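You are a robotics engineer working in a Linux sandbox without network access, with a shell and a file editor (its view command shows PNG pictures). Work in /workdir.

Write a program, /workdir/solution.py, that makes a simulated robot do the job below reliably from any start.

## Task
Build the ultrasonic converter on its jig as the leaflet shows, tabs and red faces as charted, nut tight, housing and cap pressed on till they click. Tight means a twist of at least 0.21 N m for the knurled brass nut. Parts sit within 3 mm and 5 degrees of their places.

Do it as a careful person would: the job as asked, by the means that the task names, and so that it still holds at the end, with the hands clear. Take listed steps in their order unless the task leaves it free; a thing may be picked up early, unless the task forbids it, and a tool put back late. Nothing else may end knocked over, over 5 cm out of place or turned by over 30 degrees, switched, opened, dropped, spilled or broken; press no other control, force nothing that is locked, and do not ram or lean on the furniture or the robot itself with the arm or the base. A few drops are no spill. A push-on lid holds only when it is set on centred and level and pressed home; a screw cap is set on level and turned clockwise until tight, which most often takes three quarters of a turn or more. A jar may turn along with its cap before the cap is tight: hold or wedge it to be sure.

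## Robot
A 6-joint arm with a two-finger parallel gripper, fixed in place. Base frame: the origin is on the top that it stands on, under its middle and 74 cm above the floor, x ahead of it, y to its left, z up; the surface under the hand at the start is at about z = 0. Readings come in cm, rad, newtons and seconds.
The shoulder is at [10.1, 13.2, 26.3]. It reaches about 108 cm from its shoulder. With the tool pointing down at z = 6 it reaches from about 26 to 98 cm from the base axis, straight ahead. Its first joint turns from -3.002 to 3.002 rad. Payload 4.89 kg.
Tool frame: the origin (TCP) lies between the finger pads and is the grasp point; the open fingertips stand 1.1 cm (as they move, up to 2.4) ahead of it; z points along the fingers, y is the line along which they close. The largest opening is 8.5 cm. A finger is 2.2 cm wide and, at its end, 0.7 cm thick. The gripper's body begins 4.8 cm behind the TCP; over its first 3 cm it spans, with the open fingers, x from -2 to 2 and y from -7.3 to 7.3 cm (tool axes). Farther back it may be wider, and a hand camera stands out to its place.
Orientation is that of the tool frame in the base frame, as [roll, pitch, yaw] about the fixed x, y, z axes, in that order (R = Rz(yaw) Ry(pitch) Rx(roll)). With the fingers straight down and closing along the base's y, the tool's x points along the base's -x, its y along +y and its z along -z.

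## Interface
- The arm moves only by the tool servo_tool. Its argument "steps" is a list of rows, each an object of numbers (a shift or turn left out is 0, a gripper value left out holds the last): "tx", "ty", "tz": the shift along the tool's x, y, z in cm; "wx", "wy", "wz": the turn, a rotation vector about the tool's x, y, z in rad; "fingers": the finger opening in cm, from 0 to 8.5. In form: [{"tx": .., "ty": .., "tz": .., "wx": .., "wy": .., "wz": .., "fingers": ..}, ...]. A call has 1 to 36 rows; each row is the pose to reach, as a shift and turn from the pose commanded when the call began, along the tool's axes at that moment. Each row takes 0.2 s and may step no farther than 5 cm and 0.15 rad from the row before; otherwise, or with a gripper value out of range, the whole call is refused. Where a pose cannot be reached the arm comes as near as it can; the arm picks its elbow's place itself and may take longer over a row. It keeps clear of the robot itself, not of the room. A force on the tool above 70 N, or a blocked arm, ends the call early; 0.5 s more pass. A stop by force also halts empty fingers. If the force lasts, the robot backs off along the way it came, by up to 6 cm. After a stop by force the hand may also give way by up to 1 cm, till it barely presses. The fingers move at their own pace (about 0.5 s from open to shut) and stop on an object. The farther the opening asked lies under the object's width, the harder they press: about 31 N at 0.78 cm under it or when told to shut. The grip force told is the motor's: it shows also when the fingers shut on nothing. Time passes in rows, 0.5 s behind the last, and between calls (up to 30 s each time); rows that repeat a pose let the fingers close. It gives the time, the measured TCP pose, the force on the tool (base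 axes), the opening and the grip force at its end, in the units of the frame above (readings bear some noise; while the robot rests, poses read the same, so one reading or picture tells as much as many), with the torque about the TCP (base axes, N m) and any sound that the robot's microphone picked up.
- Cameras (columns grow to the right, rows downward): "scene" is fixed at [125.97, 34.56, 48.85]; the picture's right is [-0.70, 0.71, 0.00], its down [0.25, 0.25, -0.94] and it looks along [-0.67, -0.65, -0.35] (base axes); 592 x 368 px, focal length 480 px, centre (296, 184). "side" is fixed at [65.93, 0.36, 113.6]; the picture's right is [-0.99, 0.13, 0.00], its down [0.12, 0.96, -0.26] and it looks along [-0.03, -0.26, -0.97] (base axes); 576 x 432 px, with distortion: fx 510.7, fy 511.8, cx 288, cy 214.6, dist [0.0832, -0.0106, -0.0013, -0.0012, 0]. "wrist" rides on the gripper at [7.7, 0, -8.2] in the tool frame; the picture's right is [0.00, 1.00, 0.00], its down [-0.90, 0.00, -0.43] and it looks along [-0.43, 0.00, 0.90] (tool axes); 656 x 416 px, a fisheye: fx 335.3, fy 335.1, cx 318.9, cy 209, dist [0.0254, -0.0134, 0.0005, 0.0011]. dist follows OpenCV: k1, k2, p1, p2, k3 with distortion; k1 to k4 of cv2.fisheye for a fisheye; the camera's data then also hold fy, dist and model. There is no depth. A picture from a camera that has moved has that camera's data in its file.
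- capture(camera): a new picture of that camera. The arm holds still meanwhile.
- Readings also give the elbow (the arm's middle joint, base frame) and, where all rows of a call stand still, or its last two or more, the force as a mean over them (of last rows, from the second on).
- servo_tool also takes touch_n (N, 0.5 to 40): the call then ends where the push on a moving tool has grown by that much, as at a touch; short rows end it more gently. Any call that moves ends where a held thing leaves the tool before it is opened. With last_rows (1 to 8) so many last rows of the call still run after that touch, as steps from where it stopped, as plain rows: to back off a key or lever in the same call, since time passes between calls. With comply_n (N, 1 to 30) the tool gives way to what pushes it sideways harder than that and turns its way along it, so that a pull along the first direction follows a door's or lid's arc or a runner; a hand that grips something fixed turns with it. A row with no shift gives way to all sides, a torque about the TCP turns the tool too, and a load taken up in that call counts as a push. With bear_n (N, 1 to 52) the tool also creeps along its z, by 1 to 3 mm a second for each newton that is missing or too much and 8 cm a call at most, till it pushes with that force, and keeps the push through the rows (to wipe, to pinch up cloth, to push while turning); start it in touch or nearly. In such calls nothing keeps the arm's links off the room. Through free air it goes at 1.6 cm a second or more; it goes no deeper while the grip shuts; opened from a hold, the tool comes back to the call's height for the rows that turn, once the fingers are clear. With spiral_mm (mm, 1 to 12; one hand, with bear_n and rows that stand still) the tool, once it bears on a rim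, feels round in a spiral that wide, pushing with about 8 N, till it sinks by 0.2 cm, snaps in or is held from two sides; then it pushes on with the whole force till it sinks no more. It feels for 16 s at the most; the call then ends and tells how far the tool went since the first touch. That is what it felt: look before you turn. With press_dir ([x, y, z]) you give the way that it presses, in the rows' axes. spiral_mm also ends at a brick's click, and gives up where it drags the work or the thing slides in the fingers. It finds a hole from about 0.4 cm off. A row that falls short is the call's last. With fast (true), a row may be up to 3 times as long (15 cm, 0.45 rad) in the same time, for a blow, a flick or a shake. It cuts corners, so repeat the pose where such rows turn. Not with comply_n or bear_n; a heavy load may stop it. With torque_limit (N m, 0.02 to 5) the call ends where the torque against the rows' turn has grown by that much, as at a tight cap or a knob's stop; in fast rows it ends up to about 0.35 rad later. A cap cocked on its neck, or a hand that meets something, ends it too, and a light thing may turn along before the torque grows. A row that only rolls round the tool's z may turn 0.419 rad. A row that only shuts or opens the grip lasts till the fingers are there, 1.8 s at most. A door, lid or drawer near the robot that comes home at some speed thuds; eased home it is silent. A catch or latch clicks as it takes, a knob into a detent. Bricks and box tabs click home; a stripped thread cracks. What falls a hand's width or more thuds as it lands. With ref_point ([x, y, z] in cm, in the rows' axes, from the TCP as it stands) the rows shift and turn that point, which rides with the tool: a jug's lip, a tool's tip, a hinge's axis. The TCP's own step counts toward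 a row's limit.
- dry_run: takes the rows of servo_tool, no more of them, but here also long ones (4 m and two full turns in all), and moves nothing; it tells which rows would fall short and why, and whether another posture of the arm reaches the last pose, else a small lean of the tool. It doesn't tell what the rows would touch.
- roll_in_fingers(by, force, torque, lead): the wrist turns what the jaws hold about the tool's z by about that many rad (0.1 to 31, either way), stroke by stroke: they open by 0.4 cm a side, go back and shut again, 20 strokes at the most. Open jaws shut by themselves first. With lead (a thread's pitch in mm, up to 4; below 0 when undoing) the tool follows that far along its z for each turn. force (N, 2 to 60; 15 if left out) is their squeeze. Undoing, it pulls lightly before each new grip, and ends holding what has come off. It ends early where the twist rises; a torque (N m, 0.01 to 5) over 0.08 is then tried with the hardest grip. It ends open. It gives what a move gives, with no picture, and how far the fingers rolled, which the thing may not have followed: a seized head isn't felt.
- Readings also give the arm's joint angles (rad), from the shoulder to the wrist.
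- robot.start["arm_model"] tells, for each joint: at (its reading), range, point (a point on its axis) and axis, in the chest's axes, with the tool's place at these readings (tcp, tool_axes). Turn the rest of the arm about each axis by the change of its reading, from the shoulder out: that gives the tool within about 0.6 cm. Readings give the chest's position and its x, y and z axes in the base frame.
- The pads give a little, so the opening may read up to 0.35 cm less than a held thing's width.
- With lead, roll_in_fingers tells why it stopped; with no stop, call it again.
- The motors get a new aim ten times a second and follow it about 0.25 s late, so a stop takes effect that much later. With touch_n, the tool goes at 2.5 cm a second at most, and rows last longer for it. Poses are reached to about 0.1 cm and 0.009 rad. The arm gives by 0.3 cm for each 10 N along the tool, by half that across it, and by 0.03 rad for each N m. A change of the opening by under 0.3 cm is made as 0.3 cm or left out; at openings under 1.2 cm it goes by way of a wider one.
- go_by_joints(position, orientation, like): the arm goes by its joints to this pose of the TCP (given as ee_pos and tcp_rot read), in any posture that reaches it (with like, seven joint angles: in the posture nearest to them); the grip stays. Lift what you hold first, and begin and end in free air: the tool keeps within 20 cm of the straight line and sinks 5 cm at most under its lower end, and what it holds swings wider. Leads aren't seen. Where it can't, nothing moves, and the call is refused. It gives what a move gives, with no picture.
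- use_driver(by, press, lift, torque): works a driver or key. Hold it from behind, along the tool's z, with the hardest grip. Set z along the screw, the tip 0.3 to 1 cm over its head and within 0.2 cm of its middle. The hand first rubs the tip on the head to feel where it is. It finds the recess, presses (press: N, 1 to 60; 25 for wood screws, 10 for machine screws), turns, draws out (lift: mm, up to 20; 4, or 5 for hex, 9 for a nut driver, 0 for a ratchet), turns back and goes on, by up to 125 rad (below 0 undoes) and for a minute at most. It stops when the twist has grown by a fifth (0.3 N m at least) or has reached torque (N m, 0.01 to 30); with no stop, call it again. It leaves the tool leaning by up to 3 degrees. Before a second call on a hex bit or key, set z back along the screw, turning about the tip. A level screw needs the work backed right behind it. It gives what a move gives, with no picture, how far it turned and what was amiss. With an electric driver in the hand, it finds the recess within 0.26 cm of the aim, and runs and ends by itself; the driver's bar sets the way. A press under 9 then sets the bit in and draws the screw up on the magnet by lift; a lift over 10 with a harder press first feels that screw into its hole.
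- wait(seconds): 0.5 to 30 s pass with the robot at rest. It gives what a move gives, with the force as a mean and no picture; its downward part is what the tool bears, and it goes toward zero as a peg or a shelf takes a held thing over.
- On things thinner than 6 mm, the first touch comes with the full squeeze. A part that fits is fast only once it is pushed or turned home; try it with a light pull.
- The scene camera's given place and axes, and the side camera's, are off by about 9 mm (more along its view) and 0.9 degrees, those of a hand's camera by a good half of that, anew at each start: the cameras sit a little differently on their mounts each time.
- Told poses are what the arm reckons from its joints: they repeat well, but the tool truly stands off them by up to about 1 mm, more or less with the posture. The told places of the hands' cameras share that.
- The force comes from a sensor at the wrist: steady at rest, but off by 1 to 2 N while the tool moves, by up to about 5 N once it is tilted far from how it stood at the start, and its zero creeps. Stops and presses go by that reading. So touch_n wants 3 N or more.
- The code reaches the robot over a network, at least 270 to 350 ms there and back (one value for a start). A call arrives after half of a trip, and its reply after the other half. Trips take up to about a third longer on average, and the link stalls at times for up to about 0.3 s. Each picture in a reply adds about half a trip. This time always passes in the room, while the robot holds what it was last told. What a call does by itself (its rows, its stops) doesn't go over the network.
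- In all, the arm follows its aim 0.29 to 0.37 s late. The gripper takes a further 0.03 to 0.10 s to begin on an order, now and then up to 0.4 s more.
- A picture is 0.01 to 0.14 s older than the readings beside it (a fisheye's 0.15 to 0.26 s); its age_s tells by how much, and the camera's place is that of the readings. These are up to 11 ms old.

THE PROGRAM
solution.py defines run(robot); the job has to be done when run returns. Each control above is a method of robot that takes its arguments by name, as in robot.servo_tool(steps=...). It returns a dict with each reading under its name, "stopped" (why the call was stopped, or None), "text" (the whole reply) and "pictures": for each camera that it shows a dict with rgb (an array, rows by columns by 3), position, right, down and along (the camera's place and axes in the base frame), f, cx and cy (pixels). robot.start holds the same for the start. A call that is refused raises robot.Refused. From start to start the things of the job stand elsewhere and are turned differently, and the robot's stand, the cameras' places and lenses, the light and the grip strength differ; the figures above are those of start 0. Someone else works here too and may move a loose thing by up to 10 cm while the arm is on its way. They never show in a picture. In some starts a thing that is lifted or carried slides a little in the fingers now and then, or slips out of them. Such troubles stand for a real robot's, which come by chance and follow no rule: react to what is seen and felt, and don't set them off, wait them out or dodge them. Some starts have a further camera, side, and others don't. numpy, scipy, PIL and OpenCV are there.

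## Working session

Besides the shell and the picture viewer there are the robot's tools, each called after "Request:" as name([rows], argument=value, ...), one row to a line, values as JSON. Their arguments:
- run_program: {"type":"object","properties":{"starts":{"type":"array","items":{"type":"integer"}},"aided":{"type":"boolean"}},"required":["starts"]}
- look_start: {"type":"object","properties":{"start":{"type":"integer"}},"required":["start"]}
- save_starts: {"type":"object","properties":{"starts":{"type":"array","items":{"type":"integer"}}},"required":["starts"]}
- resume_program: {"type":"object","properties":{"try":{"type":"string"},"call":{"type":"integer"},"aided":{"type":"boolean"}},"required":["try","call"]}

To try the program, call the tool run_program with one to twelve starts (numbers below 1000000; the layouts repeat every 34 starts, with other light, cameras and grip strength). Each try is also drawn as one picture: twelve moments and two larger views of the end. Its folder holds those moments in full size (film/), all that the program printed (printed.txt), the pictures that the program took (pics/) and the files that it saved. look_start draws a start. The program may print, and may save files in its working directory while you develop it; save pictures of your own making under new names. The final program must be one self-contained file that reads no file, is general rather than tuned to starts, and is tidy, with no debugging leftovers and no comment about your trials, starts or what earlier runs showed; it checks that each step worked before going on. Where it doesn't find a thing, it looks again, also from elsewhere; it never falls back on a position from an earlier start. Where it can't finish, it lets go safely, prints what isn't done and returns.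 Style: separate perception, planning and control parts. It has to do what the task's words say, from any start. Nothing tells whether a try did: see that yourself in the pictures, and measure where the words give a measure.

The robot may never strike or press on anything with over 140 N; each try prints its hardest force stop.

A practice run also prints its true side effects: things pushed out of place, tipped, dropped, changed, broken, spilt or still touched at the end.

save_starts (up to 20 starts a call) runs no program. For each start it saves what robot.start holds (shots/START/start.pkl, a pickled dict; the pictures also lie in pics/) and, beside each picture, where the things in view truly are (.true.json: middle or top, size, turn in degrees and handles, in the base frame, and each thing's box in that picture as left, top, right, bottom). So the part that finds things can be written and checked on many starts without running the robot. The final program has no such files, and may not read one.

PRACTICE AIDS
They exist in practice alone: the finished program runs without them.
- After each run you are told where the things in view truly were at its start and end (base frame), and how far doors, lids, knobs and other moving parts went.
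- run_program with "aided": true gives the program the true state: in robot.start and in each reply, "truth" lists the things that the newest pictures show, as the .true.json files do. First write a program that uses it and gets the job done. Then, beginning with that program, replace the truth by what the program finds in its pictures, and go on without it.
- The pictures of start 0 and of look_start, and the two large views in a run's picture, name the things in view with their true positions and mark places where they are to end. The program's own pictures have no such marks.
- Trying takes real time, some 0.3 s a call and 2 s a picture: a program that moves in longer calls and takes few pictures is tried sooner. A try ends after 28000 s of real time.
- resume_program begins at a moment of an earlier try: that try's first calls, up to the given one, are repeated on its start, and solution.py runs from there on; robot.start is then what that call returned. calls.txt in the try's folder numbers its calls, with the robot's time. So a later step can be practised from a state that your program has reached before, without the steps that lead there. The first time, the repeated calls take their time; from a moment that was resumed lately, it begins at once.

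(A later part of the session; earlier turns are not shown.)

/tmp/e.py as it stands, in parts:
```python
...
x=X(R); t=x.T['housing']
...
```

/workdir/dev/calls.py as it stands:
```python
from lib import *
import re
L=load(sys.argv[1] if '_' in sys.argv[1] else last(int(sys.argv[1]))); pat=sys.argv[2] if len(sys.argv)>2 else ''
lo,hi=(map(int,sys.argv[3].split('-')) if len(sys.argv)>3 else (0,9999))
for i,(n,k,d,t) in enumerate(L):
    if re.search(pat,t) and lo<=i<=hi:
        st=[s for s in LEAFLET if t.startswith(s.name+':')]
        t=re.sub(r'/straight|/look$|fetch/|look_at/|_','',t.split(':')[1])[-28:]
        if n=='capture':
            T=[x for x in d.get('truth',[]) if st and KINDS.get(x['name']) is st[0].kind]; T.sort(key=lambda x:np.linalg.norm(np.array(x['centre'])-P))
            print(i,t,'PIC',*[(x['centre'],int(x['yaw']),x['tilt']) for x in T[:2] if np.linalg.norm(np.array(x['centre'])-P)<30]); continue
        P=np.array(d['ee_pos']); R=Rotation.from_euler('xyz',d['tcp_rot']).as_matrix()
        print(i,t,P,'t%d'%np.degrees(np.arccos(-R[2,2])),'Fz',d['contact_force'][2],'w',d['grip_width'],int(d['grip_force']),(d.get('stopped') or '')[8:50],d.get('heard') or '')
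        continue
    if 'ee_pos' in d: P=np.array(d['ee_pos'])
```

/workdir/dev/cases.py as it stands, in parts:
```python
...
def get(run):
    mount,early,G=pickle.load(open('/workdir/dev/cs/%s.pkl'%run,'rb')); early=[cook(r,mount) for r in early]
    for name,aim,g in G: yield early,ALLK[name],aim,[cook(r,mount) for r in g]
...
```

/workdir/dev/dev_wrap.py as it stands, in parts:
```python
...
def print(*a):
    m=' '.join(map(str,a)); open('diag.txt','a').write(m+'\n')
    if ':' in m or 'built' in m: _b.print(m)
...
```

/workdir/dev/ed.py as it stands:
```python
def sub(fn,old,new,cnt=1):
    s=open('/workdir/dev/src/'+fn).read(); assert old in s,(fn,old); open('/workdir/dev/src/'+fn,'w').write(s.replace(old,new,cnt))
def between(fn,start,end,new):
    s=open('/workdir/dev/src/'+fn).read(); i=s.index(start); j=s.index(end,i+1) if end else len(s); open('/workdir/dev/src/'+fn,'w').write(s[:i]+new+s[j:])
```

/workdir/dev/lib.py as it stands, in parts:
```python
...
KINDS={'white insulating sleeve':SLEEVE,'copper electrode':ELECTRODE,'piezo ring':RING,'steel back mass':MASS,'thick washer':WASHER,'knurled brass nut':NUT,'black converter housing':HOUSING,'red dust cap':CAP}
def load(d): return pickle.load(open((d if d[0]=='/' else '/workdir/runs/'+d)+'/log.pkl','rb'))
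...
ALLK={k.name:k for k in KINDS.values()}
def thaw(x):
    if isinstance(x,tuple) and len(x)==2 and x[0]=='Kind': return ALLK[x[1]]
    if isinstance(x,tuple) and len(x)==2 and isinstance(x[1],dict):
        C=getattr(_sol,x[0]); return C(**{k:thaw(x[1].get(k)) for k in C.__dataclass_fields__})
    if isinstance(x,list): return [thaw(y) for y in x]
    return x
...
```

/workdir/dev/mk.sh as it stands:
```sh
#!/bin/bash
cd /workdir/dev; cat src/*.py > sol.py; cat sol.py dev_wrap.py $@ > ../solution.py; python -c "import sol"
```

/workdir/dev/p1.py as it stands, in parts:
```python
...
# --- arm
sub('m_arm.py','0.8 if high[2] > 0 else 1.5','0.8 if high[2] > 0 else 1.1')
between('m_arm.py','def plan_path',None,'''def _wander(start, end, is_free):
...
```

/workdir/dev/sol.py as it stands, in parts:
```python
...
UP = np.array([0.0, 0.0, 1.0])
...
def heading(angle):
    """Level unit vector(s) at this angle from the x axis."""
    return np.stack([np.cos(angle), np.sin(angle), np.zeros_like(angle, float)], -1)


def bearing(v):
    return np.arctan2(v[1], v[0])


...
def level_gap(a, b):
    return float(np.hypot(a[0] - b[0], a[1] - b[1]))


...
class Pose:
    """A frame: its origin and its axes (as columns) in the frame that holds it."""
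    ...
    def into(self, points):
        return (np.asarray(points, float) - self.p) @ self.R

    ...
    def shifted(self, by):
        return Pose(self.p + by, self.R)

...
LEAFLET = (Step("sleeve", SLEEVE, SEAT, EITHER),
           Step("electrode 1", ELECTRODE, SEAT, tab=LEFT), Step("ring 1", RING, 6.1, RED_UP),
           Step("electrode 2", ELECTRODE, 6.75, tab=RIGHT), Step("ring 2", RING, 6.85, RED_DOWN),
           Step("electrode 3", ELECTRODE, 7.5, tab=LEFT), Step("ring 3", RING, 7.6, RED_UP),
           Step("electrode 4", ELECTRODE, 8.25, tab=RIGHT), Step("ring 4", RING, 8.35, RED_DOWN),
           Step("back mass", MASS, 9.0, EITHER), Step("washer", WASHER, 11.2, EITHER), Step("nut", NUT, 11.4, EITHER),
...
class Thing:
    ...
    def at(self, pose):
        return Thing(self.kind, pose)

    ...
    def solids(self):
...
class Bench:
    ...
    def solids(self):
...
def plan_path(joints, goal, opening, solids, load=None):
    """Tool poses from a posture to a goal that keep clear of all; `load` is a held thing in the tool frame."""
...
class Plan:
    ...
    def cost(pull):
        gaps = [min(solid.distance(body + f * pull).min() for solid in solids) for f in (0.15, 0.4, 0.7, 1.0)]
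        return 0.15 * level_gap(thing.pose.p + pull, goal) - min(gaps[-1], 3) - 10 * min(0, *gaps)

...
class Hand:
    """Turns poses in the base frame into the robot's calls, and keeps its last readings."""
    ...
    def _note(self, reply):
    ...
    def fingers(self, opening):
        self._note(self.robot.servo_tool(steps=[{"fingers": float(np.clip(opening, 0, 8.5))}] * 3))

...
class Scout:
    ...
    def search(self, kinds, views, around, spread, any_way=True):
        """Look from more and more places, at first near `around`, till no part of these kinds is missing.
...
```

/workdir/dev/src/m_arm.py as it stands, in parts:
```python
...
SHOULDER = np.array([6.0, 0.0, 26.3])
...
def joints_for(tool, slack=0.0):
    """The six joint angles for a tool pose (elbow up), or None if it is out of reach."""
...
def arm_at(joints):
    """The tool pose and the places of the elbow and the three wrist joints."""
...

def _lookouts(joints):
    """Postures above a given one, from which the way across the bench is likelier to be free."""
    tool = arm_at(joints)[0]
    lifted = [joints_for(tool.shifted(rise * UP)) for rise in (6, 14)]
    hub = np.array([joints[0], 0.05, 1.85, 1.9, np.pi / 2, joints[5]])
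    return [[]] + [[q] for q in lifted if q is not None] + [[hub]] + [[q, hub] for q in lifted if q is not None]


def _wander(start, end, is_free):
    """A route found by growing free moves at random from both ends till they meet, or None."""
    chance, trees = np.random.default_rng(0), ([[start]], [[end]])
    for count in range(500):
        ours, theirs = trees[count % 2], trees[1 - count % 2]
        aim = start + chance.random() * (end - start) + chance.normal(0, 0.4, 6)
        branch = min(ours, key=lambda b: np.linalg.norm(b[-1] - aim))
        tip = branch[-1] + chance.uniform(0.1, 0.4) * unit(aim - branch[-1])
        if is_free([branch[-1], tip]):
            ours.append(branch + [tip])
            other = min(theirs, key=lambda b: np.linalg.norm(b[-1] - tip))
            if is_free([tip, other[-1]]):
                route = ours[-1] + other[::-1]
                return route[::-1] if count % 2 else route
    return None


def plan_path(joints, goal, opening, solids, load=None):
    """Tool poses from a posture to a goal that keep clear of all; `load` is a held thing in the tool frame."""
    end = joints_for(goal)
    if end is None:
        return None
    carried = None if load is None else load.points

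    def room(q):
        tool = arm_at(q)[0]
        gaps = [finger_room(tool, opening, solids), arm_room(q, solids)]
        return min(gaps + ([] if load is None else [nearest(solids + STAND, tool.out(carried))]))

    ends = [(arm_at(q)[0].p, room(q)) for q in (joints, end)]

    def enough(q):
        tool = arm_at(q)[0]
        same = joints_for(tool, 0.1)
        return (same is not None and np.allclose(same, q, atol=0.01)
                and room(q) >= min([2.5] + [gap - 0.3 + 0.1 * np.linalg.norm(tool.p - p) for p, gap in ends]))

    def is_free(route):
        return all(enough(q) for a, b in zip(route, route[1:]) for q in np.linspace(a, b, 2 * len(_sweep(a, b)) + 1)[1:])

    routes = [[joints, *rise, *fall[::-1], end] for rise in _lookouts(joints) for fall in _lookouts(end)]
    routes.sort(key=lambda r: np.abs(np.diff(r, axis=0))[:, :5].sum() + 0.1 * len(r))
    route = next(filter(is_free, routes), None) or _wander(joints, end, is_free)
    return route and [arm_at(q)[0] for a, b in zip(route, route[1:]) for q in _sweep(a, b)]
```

View /workdir/runs/027_start111/film.png

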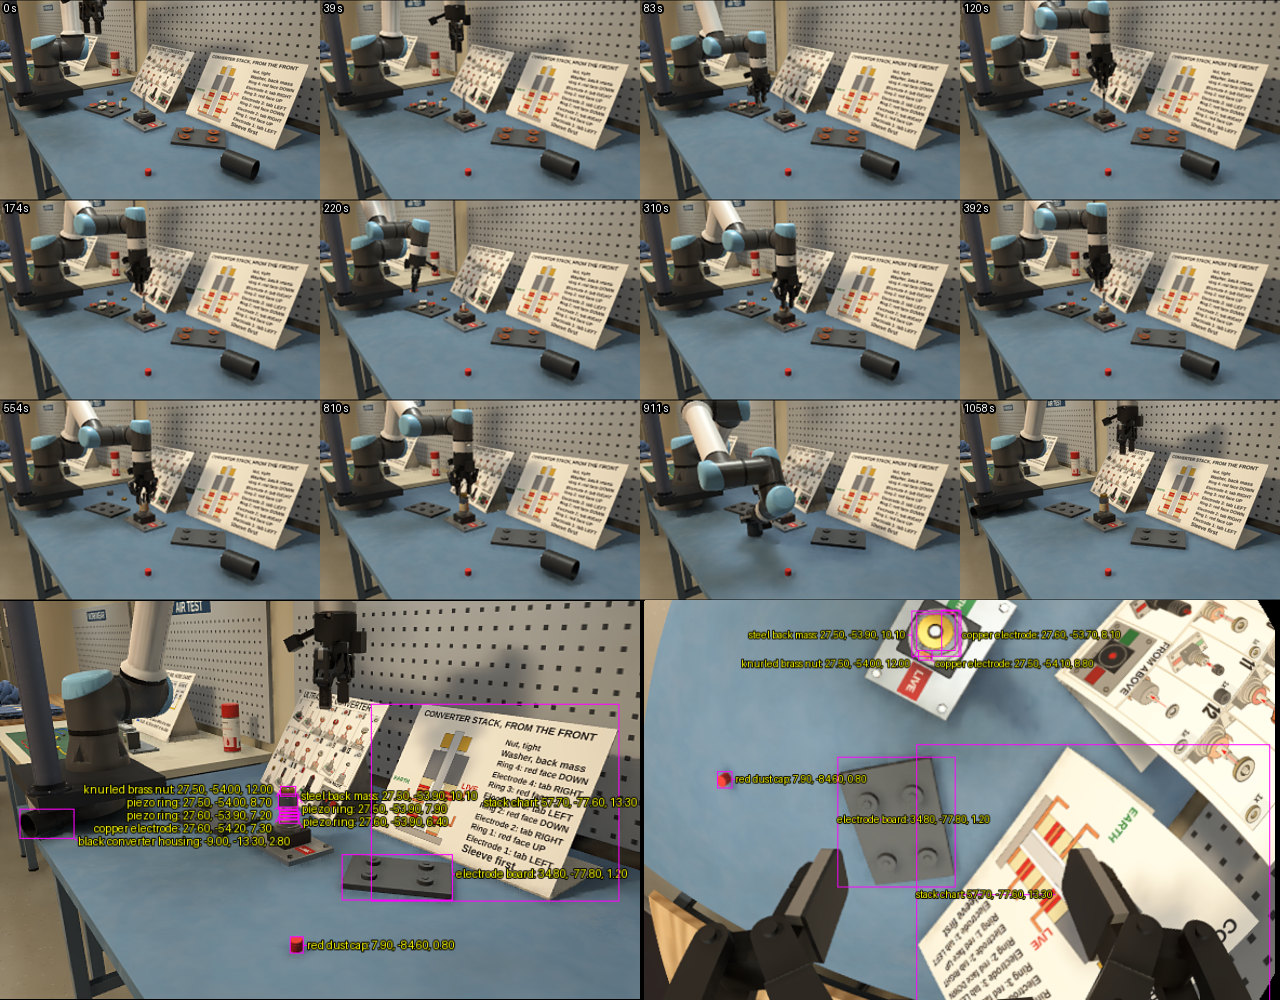

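```bash
cd /workdir/dev; export OMP_NUM_THREADS=1; cat > h5.py <<'E'
from lib import *
import re
out=pickle.load(open('slips.pkl','rb')) if os.path.exists('slips.pkl') else {}
for d in sorted(glob.glob('/workdir/runs/*/log.pkl')):
    run=d.split('/')[-2]
    if run in out or run[:3] not in sys.argv[1:]: continue
    L=load(run); ev=[]; carries=[]
    for i,(n,k,r,t) in enumerate(L):
        if n=='capture': continue
        st=[s for s in LEAFLET if t.startswith(s.name+':')]
        if not st: continue
        if re.search('_take/(_grip/)?fingers',t) and r['grip_force']>5: carries.append(st[0].kind.name)
        if 'left the tool' in str(r.get('stopped')) and 'fingers' not in t:
            K=st[0].kind; P=np.array(r['ee_pos']); 
            j=next((j for j in range(i+1,len(L)) if L[j][0]=='capture' and '_is_there' in L[j][3]),None)
            T=[x for x in (L[j][2].get('truth',[]) if j else []) if KINDS.get(x['name']) is K]
            T=min(T,key=lambda x:level_gap(x['centre'],L[j-1][2]['ee_pos']),default=None)
            ev.append((K.name,t.split('/',1)[1][-18:],P[2],level_gap(T['centre'],P) if T else np.nan,T['tilt'] if T else -1))
    out[run]=(ev,carries); del L
pickle.dump(out,open('slips.pkl','wb'))
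for K in ALLK:
    E=[e for ev,c in out.values() for e in ev if e[0]==K]
    print(K,len(E),'/',sum(c.count(K) for ev,c in out.values()),':',*['z%.0f>%.0f(%d)'%e[2:] for e in sorted(E,key=lambda e:e[2])])
E
python3 h5.py 016 017 021 027
```

```text
sleeve 0 / 47 :
electrode 10 / 224 : z10>3(0) z11>nan(-1) z12>14(0) z12>2(0) z12>nan(-1) z12>14(0) z12>7(0) z12>14(0) z18>4(5) z18>6(0)
piezo ring 4 / 181 : z11>0(0) z11>nan(-1) z11>0(154) z18>11(180)
back mass 5 / 46 : z9>0(0) z10>1(0) z10>4(0) z10>0(0) z17>nan(-1)
washer 0 / 41 :
nut 4 / 66 : z3>2(0) z7>5(180) z16>1(0) z18>8(90)
housing 11 / 125 : z6>8(90) z7>nan(-1) z9>8(90) z10>4(90) z10>5(90) z13>11(90) z14>10(82) z14>1(0) z23>8(90) z26>nan(-1) z27>nan(-1)
cap 0 / 46 :
```

```bash
cd /workdir/dev; export OMP_NUM_THREADS=1; cat > h6.py <<'E'
from cases import *
import re
# gather the travel problems with a load
out=[]
for run in sys.argv[1:]:
    L=load(run); st=None; prev=None
    for i,(n,k,d,t) in enumerate(L):
        if n=='capture': st=d.get('state'); tag=t; continue
        if re.search('(_aim|park)/(<genexpr>/)?travel',t) and 'travel' not in L[i-1][3] and st and st['grasp'] and not d.get('stopped'):
            j=i
            while 'travel' in L[j+1][3]: j+=1
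            e=L[j][2]
            if not e.get('stopped'): out.append((run,t,np.delete(prev['joint angles'],2),e['ee_pos'],e['tcp_rot'],prev['grip_width'],st['bench'],st['grasp']))
        prev=d
    del L
pickle.dump(out,open('carries.pkl','wb')); print(len(out))
E
python3 h6.py $(cd ../runs; ls -d 027*); cat > h7.py <<'E'
from lib import *
C=pickle.load(open('carries.pkl','rb')); res={}
for run,t,q,p,r,w,b,g in C:
    b,g=thaw(b),thaw(g); goal=Pose(np.array(p),Rotation.from_euler('xyz',r).as_matrix())
    P=plan_path(q,goal,w,b.solids(),g.load)
    if P is None: print('none',run,t); continue
    F=np.array([g.load.at(x@g.load.pose).foot for x in P])
    res.setdefault((g.load.kind.name,'aim' if 'aim' in t else 'park'),[]).append((F.max(),F.mean(),len(F)))
for k,v in res.items(): v=np.array(v); print(k,len(v),'mean of mean %.1f rows %.0f'%(v[:,1].mean(),v[:,2].mean()),'max:',np.sort(v[:,0]).round(0).astype(int)[-14:])
E
python3 h7.py
```

```text
203
('sleeve', 'aim') 12 mean of mean 14.8 rows 7 max: [15 15 15 16 16 16 16 16 16 16 16 16]
('electrode', 'aim') 52 mean of mean 15.4 rows 14 max: [21 21 21 21 21 21 21 21 22 22 22 22 22 29]
('piezo ring', 'aim') 49 mean of mean 16.2 rows 9 max: [21 22 22 22 29 29 29 29 29 29 29 29 29 29]
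('back mass', 'aim') 12 mean of mean 15.3 rows 12 max: [15 16 16 16 16 16 21 21 22 22 29 29]
('washer', 'aim') 12 mean of mean 15.0 rows 7 max: [16 16 16 16 16 16 16 16 16 16 16 17]
('nut', 'aim') 13 mean of mean 15.5 rows 10 max: [15 16 16 16 21 21 21 21 21 21 21 22 24]
('nut', 'park') 7 mean of mean 8.6 rows 17 max: [ 7  7 12 12 15 17 29]
('housing', 'park') 17 mean of mean 10.2 rows 21 max: [12 12 17 17 20 20 20 20 21 21 26 26 26 28]
('housing', 'aim') 11 mean of mean 16.0 rows 8 max: [16 21 21 21 21 21 21 21 21 22 22]
('cap', 'aim') 11 mean of mean 16.8 rows 9 max: [18 18 18 21 21 21 21 24 24 24 24]
('electrode', 'park') 3 mean of mean 6.6 rows 17 max: [ 8  8 20]
('cap', 'park') 4 mean of mean 10.3 rows 18 max: [ 6  7 29 29]
```

```bash
cd /workdir/dev; export OMP_NUM_THREADS=1; python3 - <<'E'
from ed import *
between('m_arm.py','def _lookouts(','def _wander(','''def _detours(joints, height):
    """Ways from a posture to others at the height or above it, or nearer the robot, from which the way is likelier to be free."""
    tool = arm_at(joints)[0]
    inward = -heading(bearing(tool.p - SHOULDER))
    shifts = [(height + rise - tool.p[2]) * UP + pull * inward for rise in (0, 3, 7, 14) for pull in (0, 12)]
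    near = [joints_for(tool.shifted(shift)) for shift in shifts if np.linalg.norm(shift) > 1]
    near = [[]] + [[q] for q in near if q is not None]
    hub = np.array([joints[0], 0.05, 1.85, 1.9, np.pi / 2, joints[5]])
    return near + [way + [hub] for way in near[::3]]


''')
sub('m_arm.py','''    routes = [[joints, *rise, *fall[::-1], end] for rise in _lookouts(joints) for fall in _lookouts(end)]
    routes.sort(key=lambda r: np.abs(np.diff(r, axis=0))[:, :5].sum() + 0.1 * len(r))
    route = next(filter(is_free, routes), None) or _wander(joints, end, is_free)
''','''    def cost(route):
        """The shorter the better; a load is carried no higher than need be."""
        top = 0.0 if load is None else max(arm_at(q)[0].p[2] for q in route)
        return np.abs(np.diff(route, axis=0))[:, :5].sum() + 0.1 * len(route) + 0.3 * top

    height = max(p[2] for p, _ in ends)
    routes = [[joints, *out, *back[::-1], end] for out in _detours(joints, height) for back in _detours(end, height)]
    route = next(filter(is_free, sorted(routes, key=cost)), None) or _wander(joints, end, is_free)
''')
E
./mk.sh; time python3 h7.py
```

```text
('sleeve', 'aim') 12 mean of mean 14.6 rows 7 max: [15 15 15 15 16 16 16 16 16 16 16 16]
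('electrode', 'aim') 52 mean of mean 14.1 rows 14 max: [16 16 16 16 16 16 16 16 16 16 16 16 16 18]
('piezo ring', 'aim') 49 mean of mean 14.1 rows 8 max: [16 16 16 16 16 16 16 16 16 16 16 16 16 16]
('back mass', 'aim') 12 mean of mean 13.9 rows 10 max: [15 16 16 16 16 16 16 16 16 16 16 16]
('washer', 'aim') 12 mean of mean 14.8 rows 6 max: [16 16 16 16 16 16 16 16 16 16 16 16]
('nut', 'aim') 13 mean of mean 14.1 rows 9 max: [15 15 15 16 16 16 16 16 16 16 16 16 24]
('nut', 'park') 7 mean of mean 7.3 rows 16 max: [ 7  7  8 13 13 14 15]
('housing', 'park') 17 mean of mean 7.5 rows 21 max: [ 7  7 10 10 13 13 13 13 14 17 20 20 20 21]
('housing', 'aim') 11 mean of mean 14.7 rows 7 max: [15 15 15 16 16 16 16 16 16 16 16]
('cap', 'aim') 11 mean of mean 15.9 rows 8 max: [18 18 18 18 18 18 18 18 18 21 21]
('electrode', 'park') 3 mean of mean 6.1 rows 17 max: [ 8  8 14]
('cap', 'park') 4 mean of mean 6.8 rows 16 max: [ 6  7  7 13]
real	0m48.457s
user	0m48.393s
sys	0m0.056s
```

```bash
cd /workdir/dev; export OMP_NUM_THREADS=1; cat > h8.py <<'E'
from lib import *
C=pickle.load(open('carries.pkl','rb')); res={}
for run,t,q,p,r,w,b,g in C:
    if not t.startswith('housing') or 'aim' in t: continue
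    b,g=thaw(b),thaw(g); goal=Pose(np.array(p),Rotation.from_euler('xyz',r).as_matrix())
    t0=time.time(); P=plan_path(q,goal,w,b.solids(),g.load)
    F=np.array([g.load.at(x@g.load.pose).foot for x in P]); e=joints_for(goal)
    print(run[9:],'%.1fs max %.0f rows %d'%(time.time()-t0,F.max(),len(F)),'from',b.jig.into(arm_at(q)[0].p).round(),'to',b.jig.into(goal.p).round(),'dq',(e-q).round(1),'shoulder',b.jig.into(SHOULDER)[:2].round())
E
python3 h8.py
```

```text
102 0.5s max 7 rows 14 from [15. 10. 10.] to [-13. -15.   6.] dq [ 0.7  0.3 -0.3 -0.   0.   0.1] shoulder [ 45. -28.]
102 1.7s max 20 rows 20 from [-18. -12.   8.] to [-12. -15.   9.] dq [ 0.1 -0.5  1.5  2.5  0.2  0.3] shoulder [ 45. -28.]
103 0.7s max 13 rows 18 from [41.  7.  9.] to [33.  6.  9.] dq [-0.4 -0.2  0.5 -0.2 -1.4 -1. ] shoulder [-39. -22.]
104 0.2s max 6 rows 29 from [40.  2. 10.] to [  9. -16.   6.] dq [-0.1 -0.6  1.4  0.8  0.3 -4. ] shoulder [-49. -22.]
104 1.2s max 21 rows 30 from [ 12. -21.   7.] to [  9. -15.  10.] dq [ 0.5 -0.3  0.8  1.8  0.9  0. ] shoulder [-49. -22.]
105 0.3s max 7 rows 17 from [40.  8. 10.] to [-11. -21.   6.] dq [ 1.4  0.5 -0.6 -0.2 -0.1  0.4] shoulder [ 45. -27.]
105 0.8s max 13 rows 20 from [ -8. -22.  10.] to [-12. -21.   9.] dq [ 0.   0.5 -1.4 -2.4 -0.  -0. ] shoulder [ 45. -27.]
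106 0.5s max 10 rows 25 from [ 27. -15.  10.] to [  0. -15.   9.] dq [-0.  -0.1  0.4 -0.6  0.1  2.8] shoulder [-54. -21.]
107 1.7s max 20 rows 21 from [24. 15.  9.] to [-12. -15.  10.] dq [ 1.3  0.7 -1.5 -1.9  0.6  1.3] shoulder [ 45. -28.]
108 0.5s max 6 rows 23 from [17. -8. 10.] to [  6. -15.   9.] dq [-0.1  0.1 -0.1 -0.5 -0.1 -2.8] shoulder [-49. -21.]
109 1.4s max 17 rows 18 from [ 27. -21.   9.] to [ 12. -21.   9.] dq [-0.1  0.3 -0.8 -2.  -0.2 -0.3] shoulder [-45. -32.]
110 1.7s max 20 rows 19 from [42. -5. 10.] to [12.  9.  9.] dq [-0.1 -0.1  0.2 -1.3 -0.8  0.1] shoulder [-54. -11.]
111 1.1s max 13 rows 20 from [41. -0.  9.] to [  3. -15.   9.] dq [-0.2 -0.2  0.2 -1.5  0.   0.1] shoulder [-54. -21.]
112 0.2s max 7 rows 17 from [ 25. -23.  10.] to [  9. -14.   6.] dq [ 0.1 -0.2  0.6  0.4  0.   2.4] shoulder [-49. -21.]
112 0.7s max 10 rows 21 from [  9. -11.   9.] to [  9. -15.   9.] dq [-0.3  0.4 -0.8 -1.4 -0.6 -1.7] shoulder [-49. -21.]
113 1.3s max 14 rows 20 from [41. 11. 10.] to [-11. -15.   6.] dq [ 1.4  0.5 -0.7 -0.1 -0.   1.4] shoulder [ 47. -23.]
113 1.1s max 13 rows 20 from [ -8. -17.   9.] to [-12. -15.   9.] dq [-0.   0.6 -1.4 -2.4 -0.1 -0.1] shoulder [ 47. -23.]
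```

```bash
cd /workdir/dev; export OMP_NUM_THREADS=1; python3 - <<'E'
from ed import *
sub('m_arm.py','def _wander(','''def _level_routes(start, end, height):
    """Routes that keep the tool at about one height, where the joints' own way would arch."""
    tools = [arm_at(q)[0] for q in np.linspace(start, end, 7)[1:-1]]
    routes = [[joints_for(tool.shifted((height + rise - tool.p[2]) * UP)) for tool in tools] for rise in (0, 3, 7)]
    return [[start, *route, end] for route in routes if all(q is not None for q in route)]


def _wander(''')
sub('m_arm.py','''        top = 0.0 if load is None else max(arm_at(q)[0].p[2] for q in route)
''','''        top = 0.0 if load is None else max(arm_at(q)[0].p[2] for q in [*route, *np.add(route[1:], route[:-1]) / 2])
''')
sub('m_arm.py','''    route = next(filter(is_free, sorted(routes, key=cost)), None) or _wander(joints, end, is_free)
''','''    routes = sorted(routes + _level_routes(joints, end, height), key=cost)
    route = next(filter(is_free, routes), None) or _wander(joints, end, is_free)
''')
E
./mk.sh; python3 h8.py | cut -c1-24 | tr '\n' ';'; time python3 h7.py
```

```text
102 0.6s max 7 rows 14 f;102 0.6s max 8 rows 14 f;103 0.4s max 8 rows 18 f;104 0.3s max 6 rows 29 f;104 1.2s max 21 rows 30 ;105 0.3s max 7 rows 17 f;105 0.3s max 8 rows 12 f;106 0.3s max 7 rows 24 f;107 1.9s max 20 rows 21 ;108 0.4s max 6 rows 24 f;109 0.4s max 8 rows 12 f;110 0.4s max 8 rows 17 f;111 0.3s max 8 rows 12 f;112 0.2s max 7 rows 17 f;112 0.7s max 9 rows 18 f;113 1.7s max 14 rows 20 ;113 0.4s max 8 rows 12 f;('sleeve', 'aim') 12 mean of mean 14.6 rows 7 max: [15 15 15 15 16 16 16 16 16 16 16 16]
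('electrode', 'aim') 52 mean of mean 14.1 rows 14 max: [16 16 16 16 16 16 16 16 16 16 16 16 18 18]
('piezo ring', 'aim') 49 mean of mean 14.0 rows 8 max: [16 16 16 16 16 16 16 16 16 16 16 16 16 16]
('back mass', 'aim') 12 mean of mean 13.9 rows 10 max: [15 16 16 16 16 16 16 16 16 16 16 16]
('washer', 'aim') 12 mean of mean 14.8 rows 6 max: [16 16 16 16 16 16 16 16 16 16 16 16]
('nut', 'aim') 13 mean of mean 14.1 rows 9 max: [15 15 15 15 16 16 16 16 16 16 16 16 24]
('nut', 'park') 7 mean of mean 6.9 rows 15 max: [ 6  6  7  7  8 14 15]
('housing', 'park') 17 mean of mean 6.6 rows 18 max: [ 7  7  7  8  8  8  8  8  8  8  9 14 20 21]
('housing', 'aim') 11 mean of mean 14.7 rows 7 max: [15 15 15 16 16 16 16 16 16 16 16]
('cap', 'aim') 11 mean of mean 16.0 rows 8 max: [18 18 18 18 18 18 18 18 18 18 18]
('electrode', 'park') 3 mean of mean 6.1 rows 17 max: [ 8  8 14]
('cap', 'park') 4 mean of mean 6.8 rows 16 max: [ 6  7  7 13]
real	0m55.073s
user	0m54.964s
sys	0m0.048s
```

```bash
cd /workdir/dev; export OMP_NUM_THREADS=1; cat > chk.py <<'E'
from lib import *
for run in sys.argv[1:]:
    L=load(run); rolls=[(k,d) for n,k,d,t in L if n=='roll_in_fingers']
    snd=[(t.split(':')[0],d['heard']) for n,k,d,t in L if d.get('heard') and 'thud' not in str(d['heard'])]
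    F=max(np.linalg.norm(d['contact_force']) for n,k,d,t in L if 'contact_force' in d)
    print(run[4:],len(rolls),(rolls[-1][1]['stopped'] or '')[:110] if rolls else '',snd,'Fmax %.0f'%F,'end z',[d for n,k,d,t in L if 'ee_pos' in d][-1]['ee_pos'][2])
    if run==sys.argv[1]: print(rolls[-1][1]['text'][:900])
    del L
E
python3 chk.py $(cd ../runs; ls -d 027*) | cut -c1-330
```

```text
start102 4 the twist at the wrist rose to the torque asked for [('housing', 'snap'), ('cap', 'snap')] Fmax 16 end z 32.54
time_s: 1063.6
ee_pos: [50.96, -27.52, 13.83]
tcp_rot: [-3.141, 0.007, 2.351]
contact_force: [-0.9, -0.8, 1.2]
mean force: [-0.89, -0.75, 1.13]
wrist_torque: [0.11, -0.15, 0.03]
grip_width: 4.15
grip_force: 0.1
joint angles: [-0.806, 0.333, 0.0, 2.053, 2.393, 1.571, -0.016]
elbow: [16.09, -9.5, 66.5]
chest position: [0.0, -0.0, 26.32]
chest axes: [[1.0, 0.0, 0.0], [0.0, 1.0, 0.0], [0.0, 0.0, 1.0]]
fingers rolled: 3.526
strokes: 5
stopped: the twist at the wrist rose to the torque asked for
start103 4 the twist at the wrist rose to the torque asked for [('housing', 'snap'), ('cap', 'snap')] Fmax 29 end z 32.51
start104 4 the twist at the wrist rose to the torque asked for [('housing', 'snap'), ('cap', 'snap')] Fmax 21 end z 32.51
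start105 4 the twist at the wrist rose to the torque asked for [('housing', 'snap'), ('cap', 'snap')] Fmax 29 end z 32.54
start106 4 the twist at the wrist rose to the torque asked for [('housing', 'snap'), ('cap', 'snap')] Fmax 16 end z 32.5
start107 4 the twist at the wrist rose to the torque asked for [('housing', 'snap'), ('cap', 'snap')] Fmax 17 end z 32.47
start108 4 the twist at the wrist rose to the torque asked for [('housing', 'snap'), ('cap', 'snap')] Fmax 28 end z 32.51
start109 4 the twist at the wrist rose to the torque asked for [('housing', 'snap'), ('cap', 'snap')] Fmax 31 end z 32.48
start110 4 the twist at the wrist rose to the torque asked for [('housing', 'snap'), ('cap', 'snap')] Fmax 30 end z 32.5
start111 4 the twist at the wrist rose to the torque asked for [] Fmax 6 end z 30.17
start112 4 the twist at the wrist rose to the torque asked for [('housing', 'snap'), ('cap', 'snap')] Fmax 29 end z 32.57
start113 4 the twist at the wrist rose to the torque asked for [('housing', 'snap'), ('cap', 'snap')] Fmax 28 end z 32.57
```

```bash
cd /workdir/dev; grep roll_in ../runs/027_start104/calls.txt ../runs/027_start105/calls.txt | cut -c1-80; cat > exp5.py <<'E'

def _run(robot):
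    h=Hand(robot)
    def yaw():
        r=robot.capture(camera='wrist'); return [x['yaw'] for x in r['truth'] if 'nut' in x['name']]
    print('before:',yaw()); h.fingers(0); robot.wait(seconds=1); t0=robot.wait(seconds=1)['wrist_torque'][2]
    for k in range(12):
        r=robot.servo_tool(steps=[{'wz':0.006}]*4); print('step:',k,'twist %.2f'%(t0-r['wrist_torque'][2]),'hand %.1f'%np.degrees(r['tcp_rot'][2]),yaw() if k%2 else '')
        if abs(t0-r['wrist_torque'][2])>0.45: break
    h.fingers(4.2); print('after:',yaw())
E
./mk.sh exp5.py
```

```text
../runs/027_start104/calls.txt:340 801.4 s roll_in_fingers
../runs/027_start104/calls.txt:342 854.8 s roll_in_fingers
../runs/027_start104/calls.txt:344 908.0 s roll_in_fingers
../runs/027_start104/calls.txt:346 922.2 s roll_in_fingers
../runs/027_start105/calls.txt:276 644.6 s roll_in_fingers
../runs/027_start105/calls.txt:278 696.5 s roll_in_fingers
../runs/027_start105/calls.txt:280 748.4 s roll_in_fingers
../runs/027_start105/calls.txt:282 770.9 s roll_in_fingers
```

Request:
resume_program(try="027_start105", call=282, aided=true)

```text
start 105: the program ran to its end; ended at 802 s after 24 calls; force stops 0; side effects: none; picture: runs/028_start105/film.png
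truly, at the start (base frame, cm): white insulating sleeve middle [66.2, -28.3, 3.5], turned 169.0 degrees; copper electrode middle [32.9, -23.2, 2.6], turned -21.0 degrees; piezo ring middle [79.1, -24.7, 2.3], turned 169.0 degrees; copper electrode middle [31.5, -29.1, 2.6], turned -177.0 degrees; piezo ring middle [78.0, -30.6, 2.3], turned 169.0 degrees; copper electrode middle [23.5, -21.6, 2.6], turned 6.0 degrees; piezo ring middle [72.1, -29.4, 2.3], turned 169.0 degrees; copper electrode middle [22.1, -27.5, 2.6], turned 163.0 degrees; piezo ring middle [73.2, -23.6, 2.3], turned 169.0 degrees; steel back mass middle [90.2, -36.4, 1.1], turned -24.0 degrees; thick washer middle [67.3, -22.4, 2.1], turned 169.0 degrees; knurled brass nut middle [72.2, -41.6, 0.6], turned -67.0 degrees; black converter housing middle [10.7, -34.5, 2.9], turned 99.0 degrees; red dust cap middle [2.5, -26.3, 0.8], turned 11.0 degrees
truly, at the end (base frame, cm): white insulating sleeve middle [51.0, -27.5, 7.5], turned -160.0 degrees; copper electrode middle [50.7, -27.5, 8.8], turned -179.0 degrees; piezo ring middle [51.0, -27.4, 6.4], turned -127.0 degrees; copper electrode middle [51.2, -27.4, 6.6], turned 0.0 degrees; piezo ring middle [50.9, -27.5, 7.2], turned -157.0 degrees; copper electrode middle [51.2, -27.5, 8.1], turned 0.0 degrees; piezo ring middle [51.0, -27.4, 7.9], turned -131.0 degrees; copper electrode middle [50.8, -27.5, 7.3], turned -178.0 degrees; piezo ring middle [51.0, -27.4, 8.7], turned -159.0 degrees; steel back mass middle [51.0, -27.6, 10.1], turned 94.0 degrees; thick washer middle [51.0, -27.6, 11.3], turned -158.0 degrees; knurled brass nut middle [51.0, -27.5, 12.0], turned -43.0 degrees; black converter housing middle [10.7, -34.5, 2.9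], turned 99.0 degrees; red dust cap middle [2.5, -26.3, 0.8], turned 11.0 degrees; ring board middle [72.6, -26.5, 1.2], turned 169.0 degrees; electrode board middle [27.5, -25.4, 1.2], turned 171.0 degrees
before: [-41.0]
step: 0 twist 0.01 hand 154.0 
step: 1 twist -0.02 hand 153.6 [-41.0]
step: 2 twist -0.02 hand 153.2 
step: 3 twist -0.06 hand 153.1 [-41.0]
step: 4 twist 0.00 hand 152.8 
step: 5 twist -0.06 hand 152.5 [-42.0]
step: 6 twist -0.10 hand 152.2 
step: 7 twist -0.08 hand 151.8 [-42.0]
step: 8 twist -0.11 hand 151.5 
step: 9 twist -0.03 hand 151.2 [-42.0]
step: 10 twist 0.00 hand 150.9 
step: 11 twist -0.13 hand 150.5 [-43.0]
after: [-43.0]
```

```bash
cd /workdir/dev; cat > exp5.py <<'E'

def _run(robot):
    h=Hand(robot)
    def yaw():
        r=robot.capture(camera='wrist'); return [x['yaw'] for x in r['truth'] if 'nut' in x['name'] or 'mass' in x['name'] or 'electrode' in x['name'] and 'board' not in x['name']]
    print('before:',yaw())
    h.fingers(0); robot.wait(seconds=1)
    for lim in (0.15,0.21,0.21,0.3):
        r0=robot.wait(seconds=1)
        r=robot.servo_tool(steps=[{'wz':0.02*(k+1)} for k in range(15)],torque_limit=lim)
        print('servo:',lim,'hand %.1f'%np.degrees(r['tcp_rot'][2]-r0['tcp_rot'][2]),r0['wrist_torque'][2],r['wrist_torque'][2],str(r['stopped'])[:60],yaw())
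    h._note(r); h.fingers(4.2)
    for tq in (0.33,0.33,0.45,0.6,0.8):
        r=robot.roll_in_fingers(by=1.5,force=20,torque=tq,lead=1.5); print('roll:',tq,r['text'].split('fingers rolled')[1].replace('\n',' ')[:100],r.get('heard'),yaw())
E
./mk.sh exp5.py
```

```text
(no output)
```

Request:
resume_program(try="027_start105", call=282, aided=true)

```text
start 105: the program ran to its end; ended at 858 s after 26 calls; force stops 0; side effects: none; picture: runs/029_start105/film.png
truly, at the start (base frame, cm): white insulating sleeve middle [66.2, -28.3, 3.5], turned 169.0 degrees; copper electrode middle [32.9, -23.2, 2.6], turned -21.0 degrees; piezo ring middle [79.1, -24.7, 2.3], turned 169.0 degrees; copper electrode middle [31.5, -29.1, 2.6], turned -177.0 degrees; piezo ring middle [78.0, -30.6, 2.3], turned 169.0 degrees; copper electrode middle [23.5, -21.6, 2.6], turned 6.0 degrees; piezo ring middle [72.1, -29.4, 2.3], turned 169.0 degrees; copper electrode middle [22.1, -27.5, 2.6], turned 163.0 degrees; piezo ring middle [73.2, -23.6, 2.3], turned 169.0 degrees; steel back mass middle [90.2, -36.4, 1.1], turned -24.0 degrees; thick washer middle [67.3, -22.4, 2.1], turned 169.0 degrees; knurled brass nut middle [72.2, -41.6, 0.6], turned -67.0 degrees; black converter housing middle [10.7, -34.5, 2.9], turned 99.0 degrees; red dust cap middle [2.5, -26.3, 0.8], turned 11.0 degrees
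truly, at the end (base frame, cm): copper electrode middle [50.7, -27.5, 8.8], turned -179.0 degrees; piezo ring middle [51.0, -27.4, 6.4], turned -127.0 degrees; copper electrode middle [51.2, -27.4, 6.6], turned 0.0 degrees; piezo ring middle [50.9, -27.5, 7.2], turned -157.0 degrees; copper electrode middle [51.2, -27.5, 8.1], turned 0.0 degrees; piezo ring middle [51.0, -27.4, 7.9], turned -131.0 degrees; copper electrode middle [50.8, -27.5, 7.3], turned -178.0 degrees; piezo ring middle [51.0, -27.4, 8.7], turned -160.0 degrees; steel back mass middle [51.0, -27.6, 10.1], turned 93.0 degrees; knurled brass nut middle [51.0, -27.5, 12.0], turned -46.0 degrees; black converter housing middle [10.7, -34.5, 2.9], turned 99.0 degrees; red dust cap middle [2.5, -26.3, 0.8], turned 11.0 degrees; ring board middle [72.6, -26.5, 1.2], turned 169.0 degrees; electrode board middle [27.5, -25.4, 1.2], turned 171.0 degrees; leaflet middle [72.2, -56.9, 13.3], turned -179.0 degrees; stack chart middle [27.6, -59.7, 13.3], turned -177.0 degrees
before: [-178.0, 0.0, -178.0, 95.0, -41.0]
servo: 0.15 hand -0.6 0.03 -0.19 stopped in row 3: the torque grew by the amount asked; the c [-178.0, 0.0, -178.0, 96.0, -41.0]
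servo: 0.21 hand -0.8 -0.06 -0.18 stopped in row 3: the torque grew by the amount asked; the c [-178.0, 0.0, -178.0, 96.0, -40.0]
servo: 0.21 hand -0.7 -0.06 -0.15 stopped in row 3: the torque grew by the amount asked; the c [-178.0, 0.0, -178.0, 96.0, -40.0]
servo: 0.3 hand -0.7 0.08 -0.09 stopped in row 3: the torque grew by the amount asked; the c [-178.0, 0.0, -178.0, 96.0, -40.0]
roll: 0.33 : 1.501 strokes: 2 None [-178.0, 0.0, 0.0, -178.0, 95.0, -43.0]
roll: 0.33 : 0.0 strokes: 2 stopped: the twist at the wrist rose to the torque asked for None [0.0, 0.0, -178.0, 95.0, -43.0]
roll: 0.45 : 1.501 strokes: 2 None [0.0, 0.0, -178.0, 94.0, -44.0]
roll: 0.6 : 1.501 strokes: 2 None [-179.0, 0.0, 0.0, -178.0, 94.0, -45.0]
roll: 0.8 : 1.501 strokes: 2 None [-179.0, 0.0, 0.0, -178.0, 93.0, -46.0]
```

```bash
cd /workdir/dev; export OMP_NUM_THREADS=1; ./mk.sh; cat > h9.py <<'E'
from lib import *
from collections import Counter
for run in sys.argv[1:]:
    L=load(run); c=Counter(t.split(':')[0] for n,k,d,t in L[1:])
    norm={'':36,'nut':32,'housing':46,'cap':30}
    odd={k:v for k,v in c.items() if v>norm.get(k,23)}
    ex=[(i,t.split(':')[0]) for i,(n,k,d,t) in enumerate(L) if '_is_there' in t and 'search' in L[i+1][3]]
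    print(run[4:],odd,'lost at',ex); del L
E
python3 h9.py $(cd ../runs; ls -d 027*)
```

```text
start102 {'electrode 1': 27, 'ring 1': 37, 'back mass': 29, 'nut': 103, 'housing': 47} lost at [(243, 'back mass')]
start103 {'electrode 3': 53, 'back mass': 35, 'nut': 41} lost at []
start104 {'sleeve': 46, 'ring 2': 33, 'electrode 4': 36, 'nut': 42, 'housing': 49, 'cap': 37} lost at []
start105 {'electrode 2': 24, 'housing': 49, 'cap': 33} lost at []
start106 {'electrode 2': 25, 'nut': 41} lost at []
start107 {'electrode 1': 39, 'electrode 4': 62, 'nut': 41, 'housing': 49} lost at []
start108 {'housing': 90} lost at []
start109 {'': 37, 'ring 4': 27, 'back mass': 36, 'cap': 37} lost at []
start110 {'nut': 41} lost at [(299, 'housing')]
start111 {'sleeve': 39, 'ring 1': 31, 'back mass': 29, 'housing': 67} lost at [(248, 'back mass')]
start112 {'electrode 2': 24, 'ring 2': 45, 'electrode 4': 36, 'housing': 49} lost at []
start113 {'electrode 4': 24, 'housing': 49, 'cap': 33} lost at []
```

```bash
cd /workdir/dev; export OMP_NUM_THREADS=1; python3 calls.py 104 '^sleeve' | cut -c1-120 | head -48; grep -A4 sleeve ../runs/027_start104/diag.txt | head; python3 calls.py 102 '^back' | head -12 | cut -c1-120; python3 calls.py 110 '^hous' | head -10 | cut -c1-120;  python3 calls.py 111 '^back' | head -10 | cut -c1-120
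```

```text
28 bring/travel [ 32.14 -34.5   13.09] t0 Fz 0.1 w 3.01 0  
29 bring/isthere PIC ([32.2, -34.4, 3.5], -96, 0)
30 bring/take/reachin [ 32.18 -34.42   8.5 ] t0 Fz 0.2 w 3.01 0  
31 bring/take/reachin [ 32.19 -34.47   6.08] t0 Fz 0.7 w 3.01 0  
32 bring/take/grip/fingers [ 32.18 -34.48   6.08] t0 Fz 3.3 w 1.4 22  
33 bring/take PIC ([32.1, -34.4, 3.5], -96, 0)
34 bring/take [ 32.25 -34.42  12.95] t0 Fz -0.1 w 1.4 22  
35 bring/aim/travel [ 27.48 -49.11  19.56] t0 Fz -0.4 w 1.4 21  
36 bring/aim [ 27.64 -49.1   18.08] t0 Fz 0.4 w 1.4 22  
37 bring/aim/checkload PIC ([27.6, -49.0, 15.5], -111, 0)
38 bring/aim [ 27.45 -48.73  18.56] t1 Fz -0.4 w 1.4 22  
39 bring/aim/checkload PIC ([27.5, -48.7, 15.9], -111, 2)
40 bring/stack/threadon [ 27.41 -48.8   17.81] t1 Fz -0.1 w 1.4 22  
41 ring/stack/threadon/feeldown [ 27.47 -48.81  17.06] t1 Fz 1.8 w 1.4 21  
42 ring/stack/threadon/feeldown [ 27.47 -48.82  17.06] t1 Fz 0.5 w 1.4 22 in row 4: the force on the tool changed by 
43 tack/threadon/feeldown/shift [ 27.44 -48.81  17.38] t1 Fz -1.5 w 1.4 22  
44 ring/stack/threadon/feeldown [ 27.59 -48.79  17.37] t1 Fz -0.6 w 1.4 22  
45 ring/stack/threadon/feeldown [ 27.6  -48.81  17.07] t1 Fz 0.7 w 1.4 22 in row 5: the force on the tool changed by 
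46 tack/threadon/feeldown/shift [ 27.6  -48.78  17.39] t1 Fz -0.7 w 1.4 22  
47 ring/stack/threadon/feeldown [ 27.31 -48.79  17.37] t1 Fz -0.5 w 1.4 21  
48 ring/stack/threadon/feeldown [ 27.3  -48.78  17.05] t1 Fz 1.0 w 1.4 21 in row 5: the force on the tool changed by 
49 tack/threadon/feeldown/shift [ 27.32 -48.8   17.34] t1 Fz -0.2 w 1.4 22  
50 ring/stack/threadon/feeldown [ 27.5  -48.68  17.32] t1 Fz 0.5 w 1.4 21  
51 ring/stack/threadon/feeldown [ 27.53 -48.71  17.05] t1 Fz 0.8 w 1.4 22 in row 5: the force on the tool changed by 
52 tack/threadon/feeldown/shift [ 27.53 -48.7   17.37] t1 Fz -0.2 w 1.4 21  
53 ring/stack/threadon/feeldown [ 27.37 -48.85  17.35] t1 Fz -0.6 w 1.4 21  
54 ring/stack/threadon/feeldown [ 27.35 -48.82  17.  ] t1 Fz 0.3 w 1.4 22 in row 5: the force on the tool changed by 
55 tack/threadon/feeldown/shift [ 27.45 -48.92  17.37] t1 Fz -0.6 w 1.4 22  
56 ring/stack/threadon/feeldown [ 27.39 -48.71  17.32] t1 Fz -0.6 w 1.4 21  
57 ring/stack/threadon/feeldown [ 27.35 -48.7   17.03] t1 Fz 0.8 w 1.4 21 in row 5: the force on the tool changed by 
58 tack/threadon/feeldown/shift [ 27.37 -48.71  17.32] t1 Fz -0.1 w 1.4 22  
59 ring/stack/threadon/feeldown [ 27.49 -48.83  17.34] t1 Fz 0.2 w 1.4 21  
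60 ring/stack/threadon/feeldown [ 27.46 -48.84  16.95] t1 Fz -0.3 w 1.4 22 in row 5: the force on the tool changed by 
61 tack/threadon/feeldown/shift [ 27.49 -48.88  17.34] t1 Fz -0.6 w 1.4 21  
62 ring/stack/threadon/feeldown [ 27.63 -48.71  17.32] t1 Fz -0.6 w 1.4 21  
63 ring/stack/threadon/feeldown [ 27.63 -48.73  17.06] t1 Fz 1.1 w 1.4 21 in row 5: the force on the tool changed by 
64 tack/threadon/feeldown/shift [ 27.61 -48.71  17.34] t1 Fz -0.9 w 1.4 22  
65 ring/stack/threadon/feeldown [ 27.31 -48.9   17.33] t1 Fz -0.4 w 1.4 22  
66 ring/stack/threadon/feeldown [ 27.44 -49.03  10.8 ] t1 Fz 2.6 w 1.4 22  
67 ring/stack/threadon/feeldown [ 27.45 -49.01  10.62] t1 Fz 4.0 w 1.4 21  
68 bring/stack PIC ([27.5, -49.0, 8.0], -108, 1)
69 bring/stack/letgo/fingers [ 27.46 -49.01  10.6 ] t1 Fz 0.2 w 2.92 0  
70 inspect/shift [ 27.18 -48.72  17.34] t1 Fz -0.2 w 2.92 0  
71 inspect PIC ([27.5, -49.0, 7.5], -105, 0)
72 inspect/travel [ 27.62 -47.44  20.04] t16 Fz 0.3 w 8.48 0  
73 inspect/look PIC ([27.5, -49.0, 7.5], -105, 0)
sleeve 0.76 [-0.01 -0.07 -0.  ] [0.01 0.  ]
electrode 1 0.84 [-0.08 -0.02 -0.04] [0.09 0.31]
ring 1 0.69 [ 0.01 -0.   -0.01] [0.01 0.  ]
electrode 2 0.44 [-0.02 -0.01  0.  ] [ 0.03 -1.59]
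ring 2 0.67 [-0.11  0.09 -0.01] [ 0.02 -0.  ]
242 bring/travel [ 94.25 -25.97   9.51] t9 Fz 1.5 w 5.33 0  
243 bring/isthere PIC ([90.5, -21.6, 1.1], 44, 0)
244 bring/stock/search/travel [ 90.31 -29.41  23.33] t17 Fz 0.7 w 8.53 0  
245 bring/stock/search/look PIC ([90.5, -21.6, 1.1], 44, 0)
246 rch/takestock/examine/travel [ 88.82 -23.05  14.24] t0 Fz 0.9 w 8.53 0  
247 earch/takestock/examine/look PIC ([90.5, -21.6, 1.1], 44, 0)
248 rch/takestock/examine/travel [ 89.39 -20.83  14.36] t14 Fz 1.0 w 8.53 0  
249 earch/takestock/examine/look PIC ([90.5, -21.6, 1.1], 44, 0)
250 rch/takestock/examine/travel [ 88.9  -23.03  14.25] t0 Fz 0.6 w 8.53 0  
251 earch/takestock/examine/look PIC ([90.5, -21.6, 1.1], 44, 0)
252 bring/travel [ 90.45 -21.69   9.72] t0 Fz 1.1 w 5.33 0  
253 bring/isthere PIC ([90.5, -21.6, 1.1], 44, 0)
298 bring/travel [ 20.71 -91.36   9.29] t30 Fz 2.5 w 7.24 0  
299 bring/isthere PIC ([11.5, -99.6, 2.9], 157, 90)
300 bring/stock/search/travel [ 20.98 -89.35  23.  ] t17 Fz 1.2 w 8.53 0  
301 bring/stock/search/look PIC ([11.5, -99.6, 2.9], 157, 90)
302 rch/takestock/examine/travel [ 11.85 -96.37  18.91] t16 Fz 1.7 w 8.53 0  
303 earch/takestock/examine/look PIC ([11.5, -99.6, 2.9], 157, 90)
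304 rch/takestock/examine/travel [ 17.12 -91.81  15.82] t34 Fz 3.3 w 8.53 0  
305 earch/takestock/examine/look PIC ([11.5, -99.6, 2.9], 157, 90)
306 bring/travel [ 13.52 -95.1    9.8 ] t30 Fz 2.7 w 7.24 0  
307 bring/travel [ 13.23 -95.33   9.21] t30 Fz 2.9 w 7.24 0  
247 bring/travel [36.67 -8.98  9.6 ] t10 Fz 0.3 w 5.31 0  
248 bring/isthere PIC ([27.3, -12.6, 1.1], -78, 0)
249 bring/stock/search/travel [35.07 -7.63 24.2 ] t0 Fz -0.4 w 8.53 0  
250 bring/stock/search/look PIC ([27.3, -12.6, 1.1], -78, 0)
251 rch/takestock/examine/travel [ 30.32 -17.65  13.08] t17 Fz 0.2 w 8.53 0  
252 earch/takestock/examine/look PIC ([27.3, -12.6, 1.1], -78, 0)
253 rch/takestock/examine/travel [ 27.5  -13.94  14.33] t14 Fz -0.2 w 8.53 0  
254 earch/takestock/examine/look PIC ([27.3, -12.6, 1.1], -78, 0)
255 rch/takestock/examine/travel [ 31.94 -20.51  10.85] t34 Fz 0.7 w 8.53 0  
256 earch/takestock/examine/look PIC ([27.3, -12.6, 1.1], -78, 0)
```

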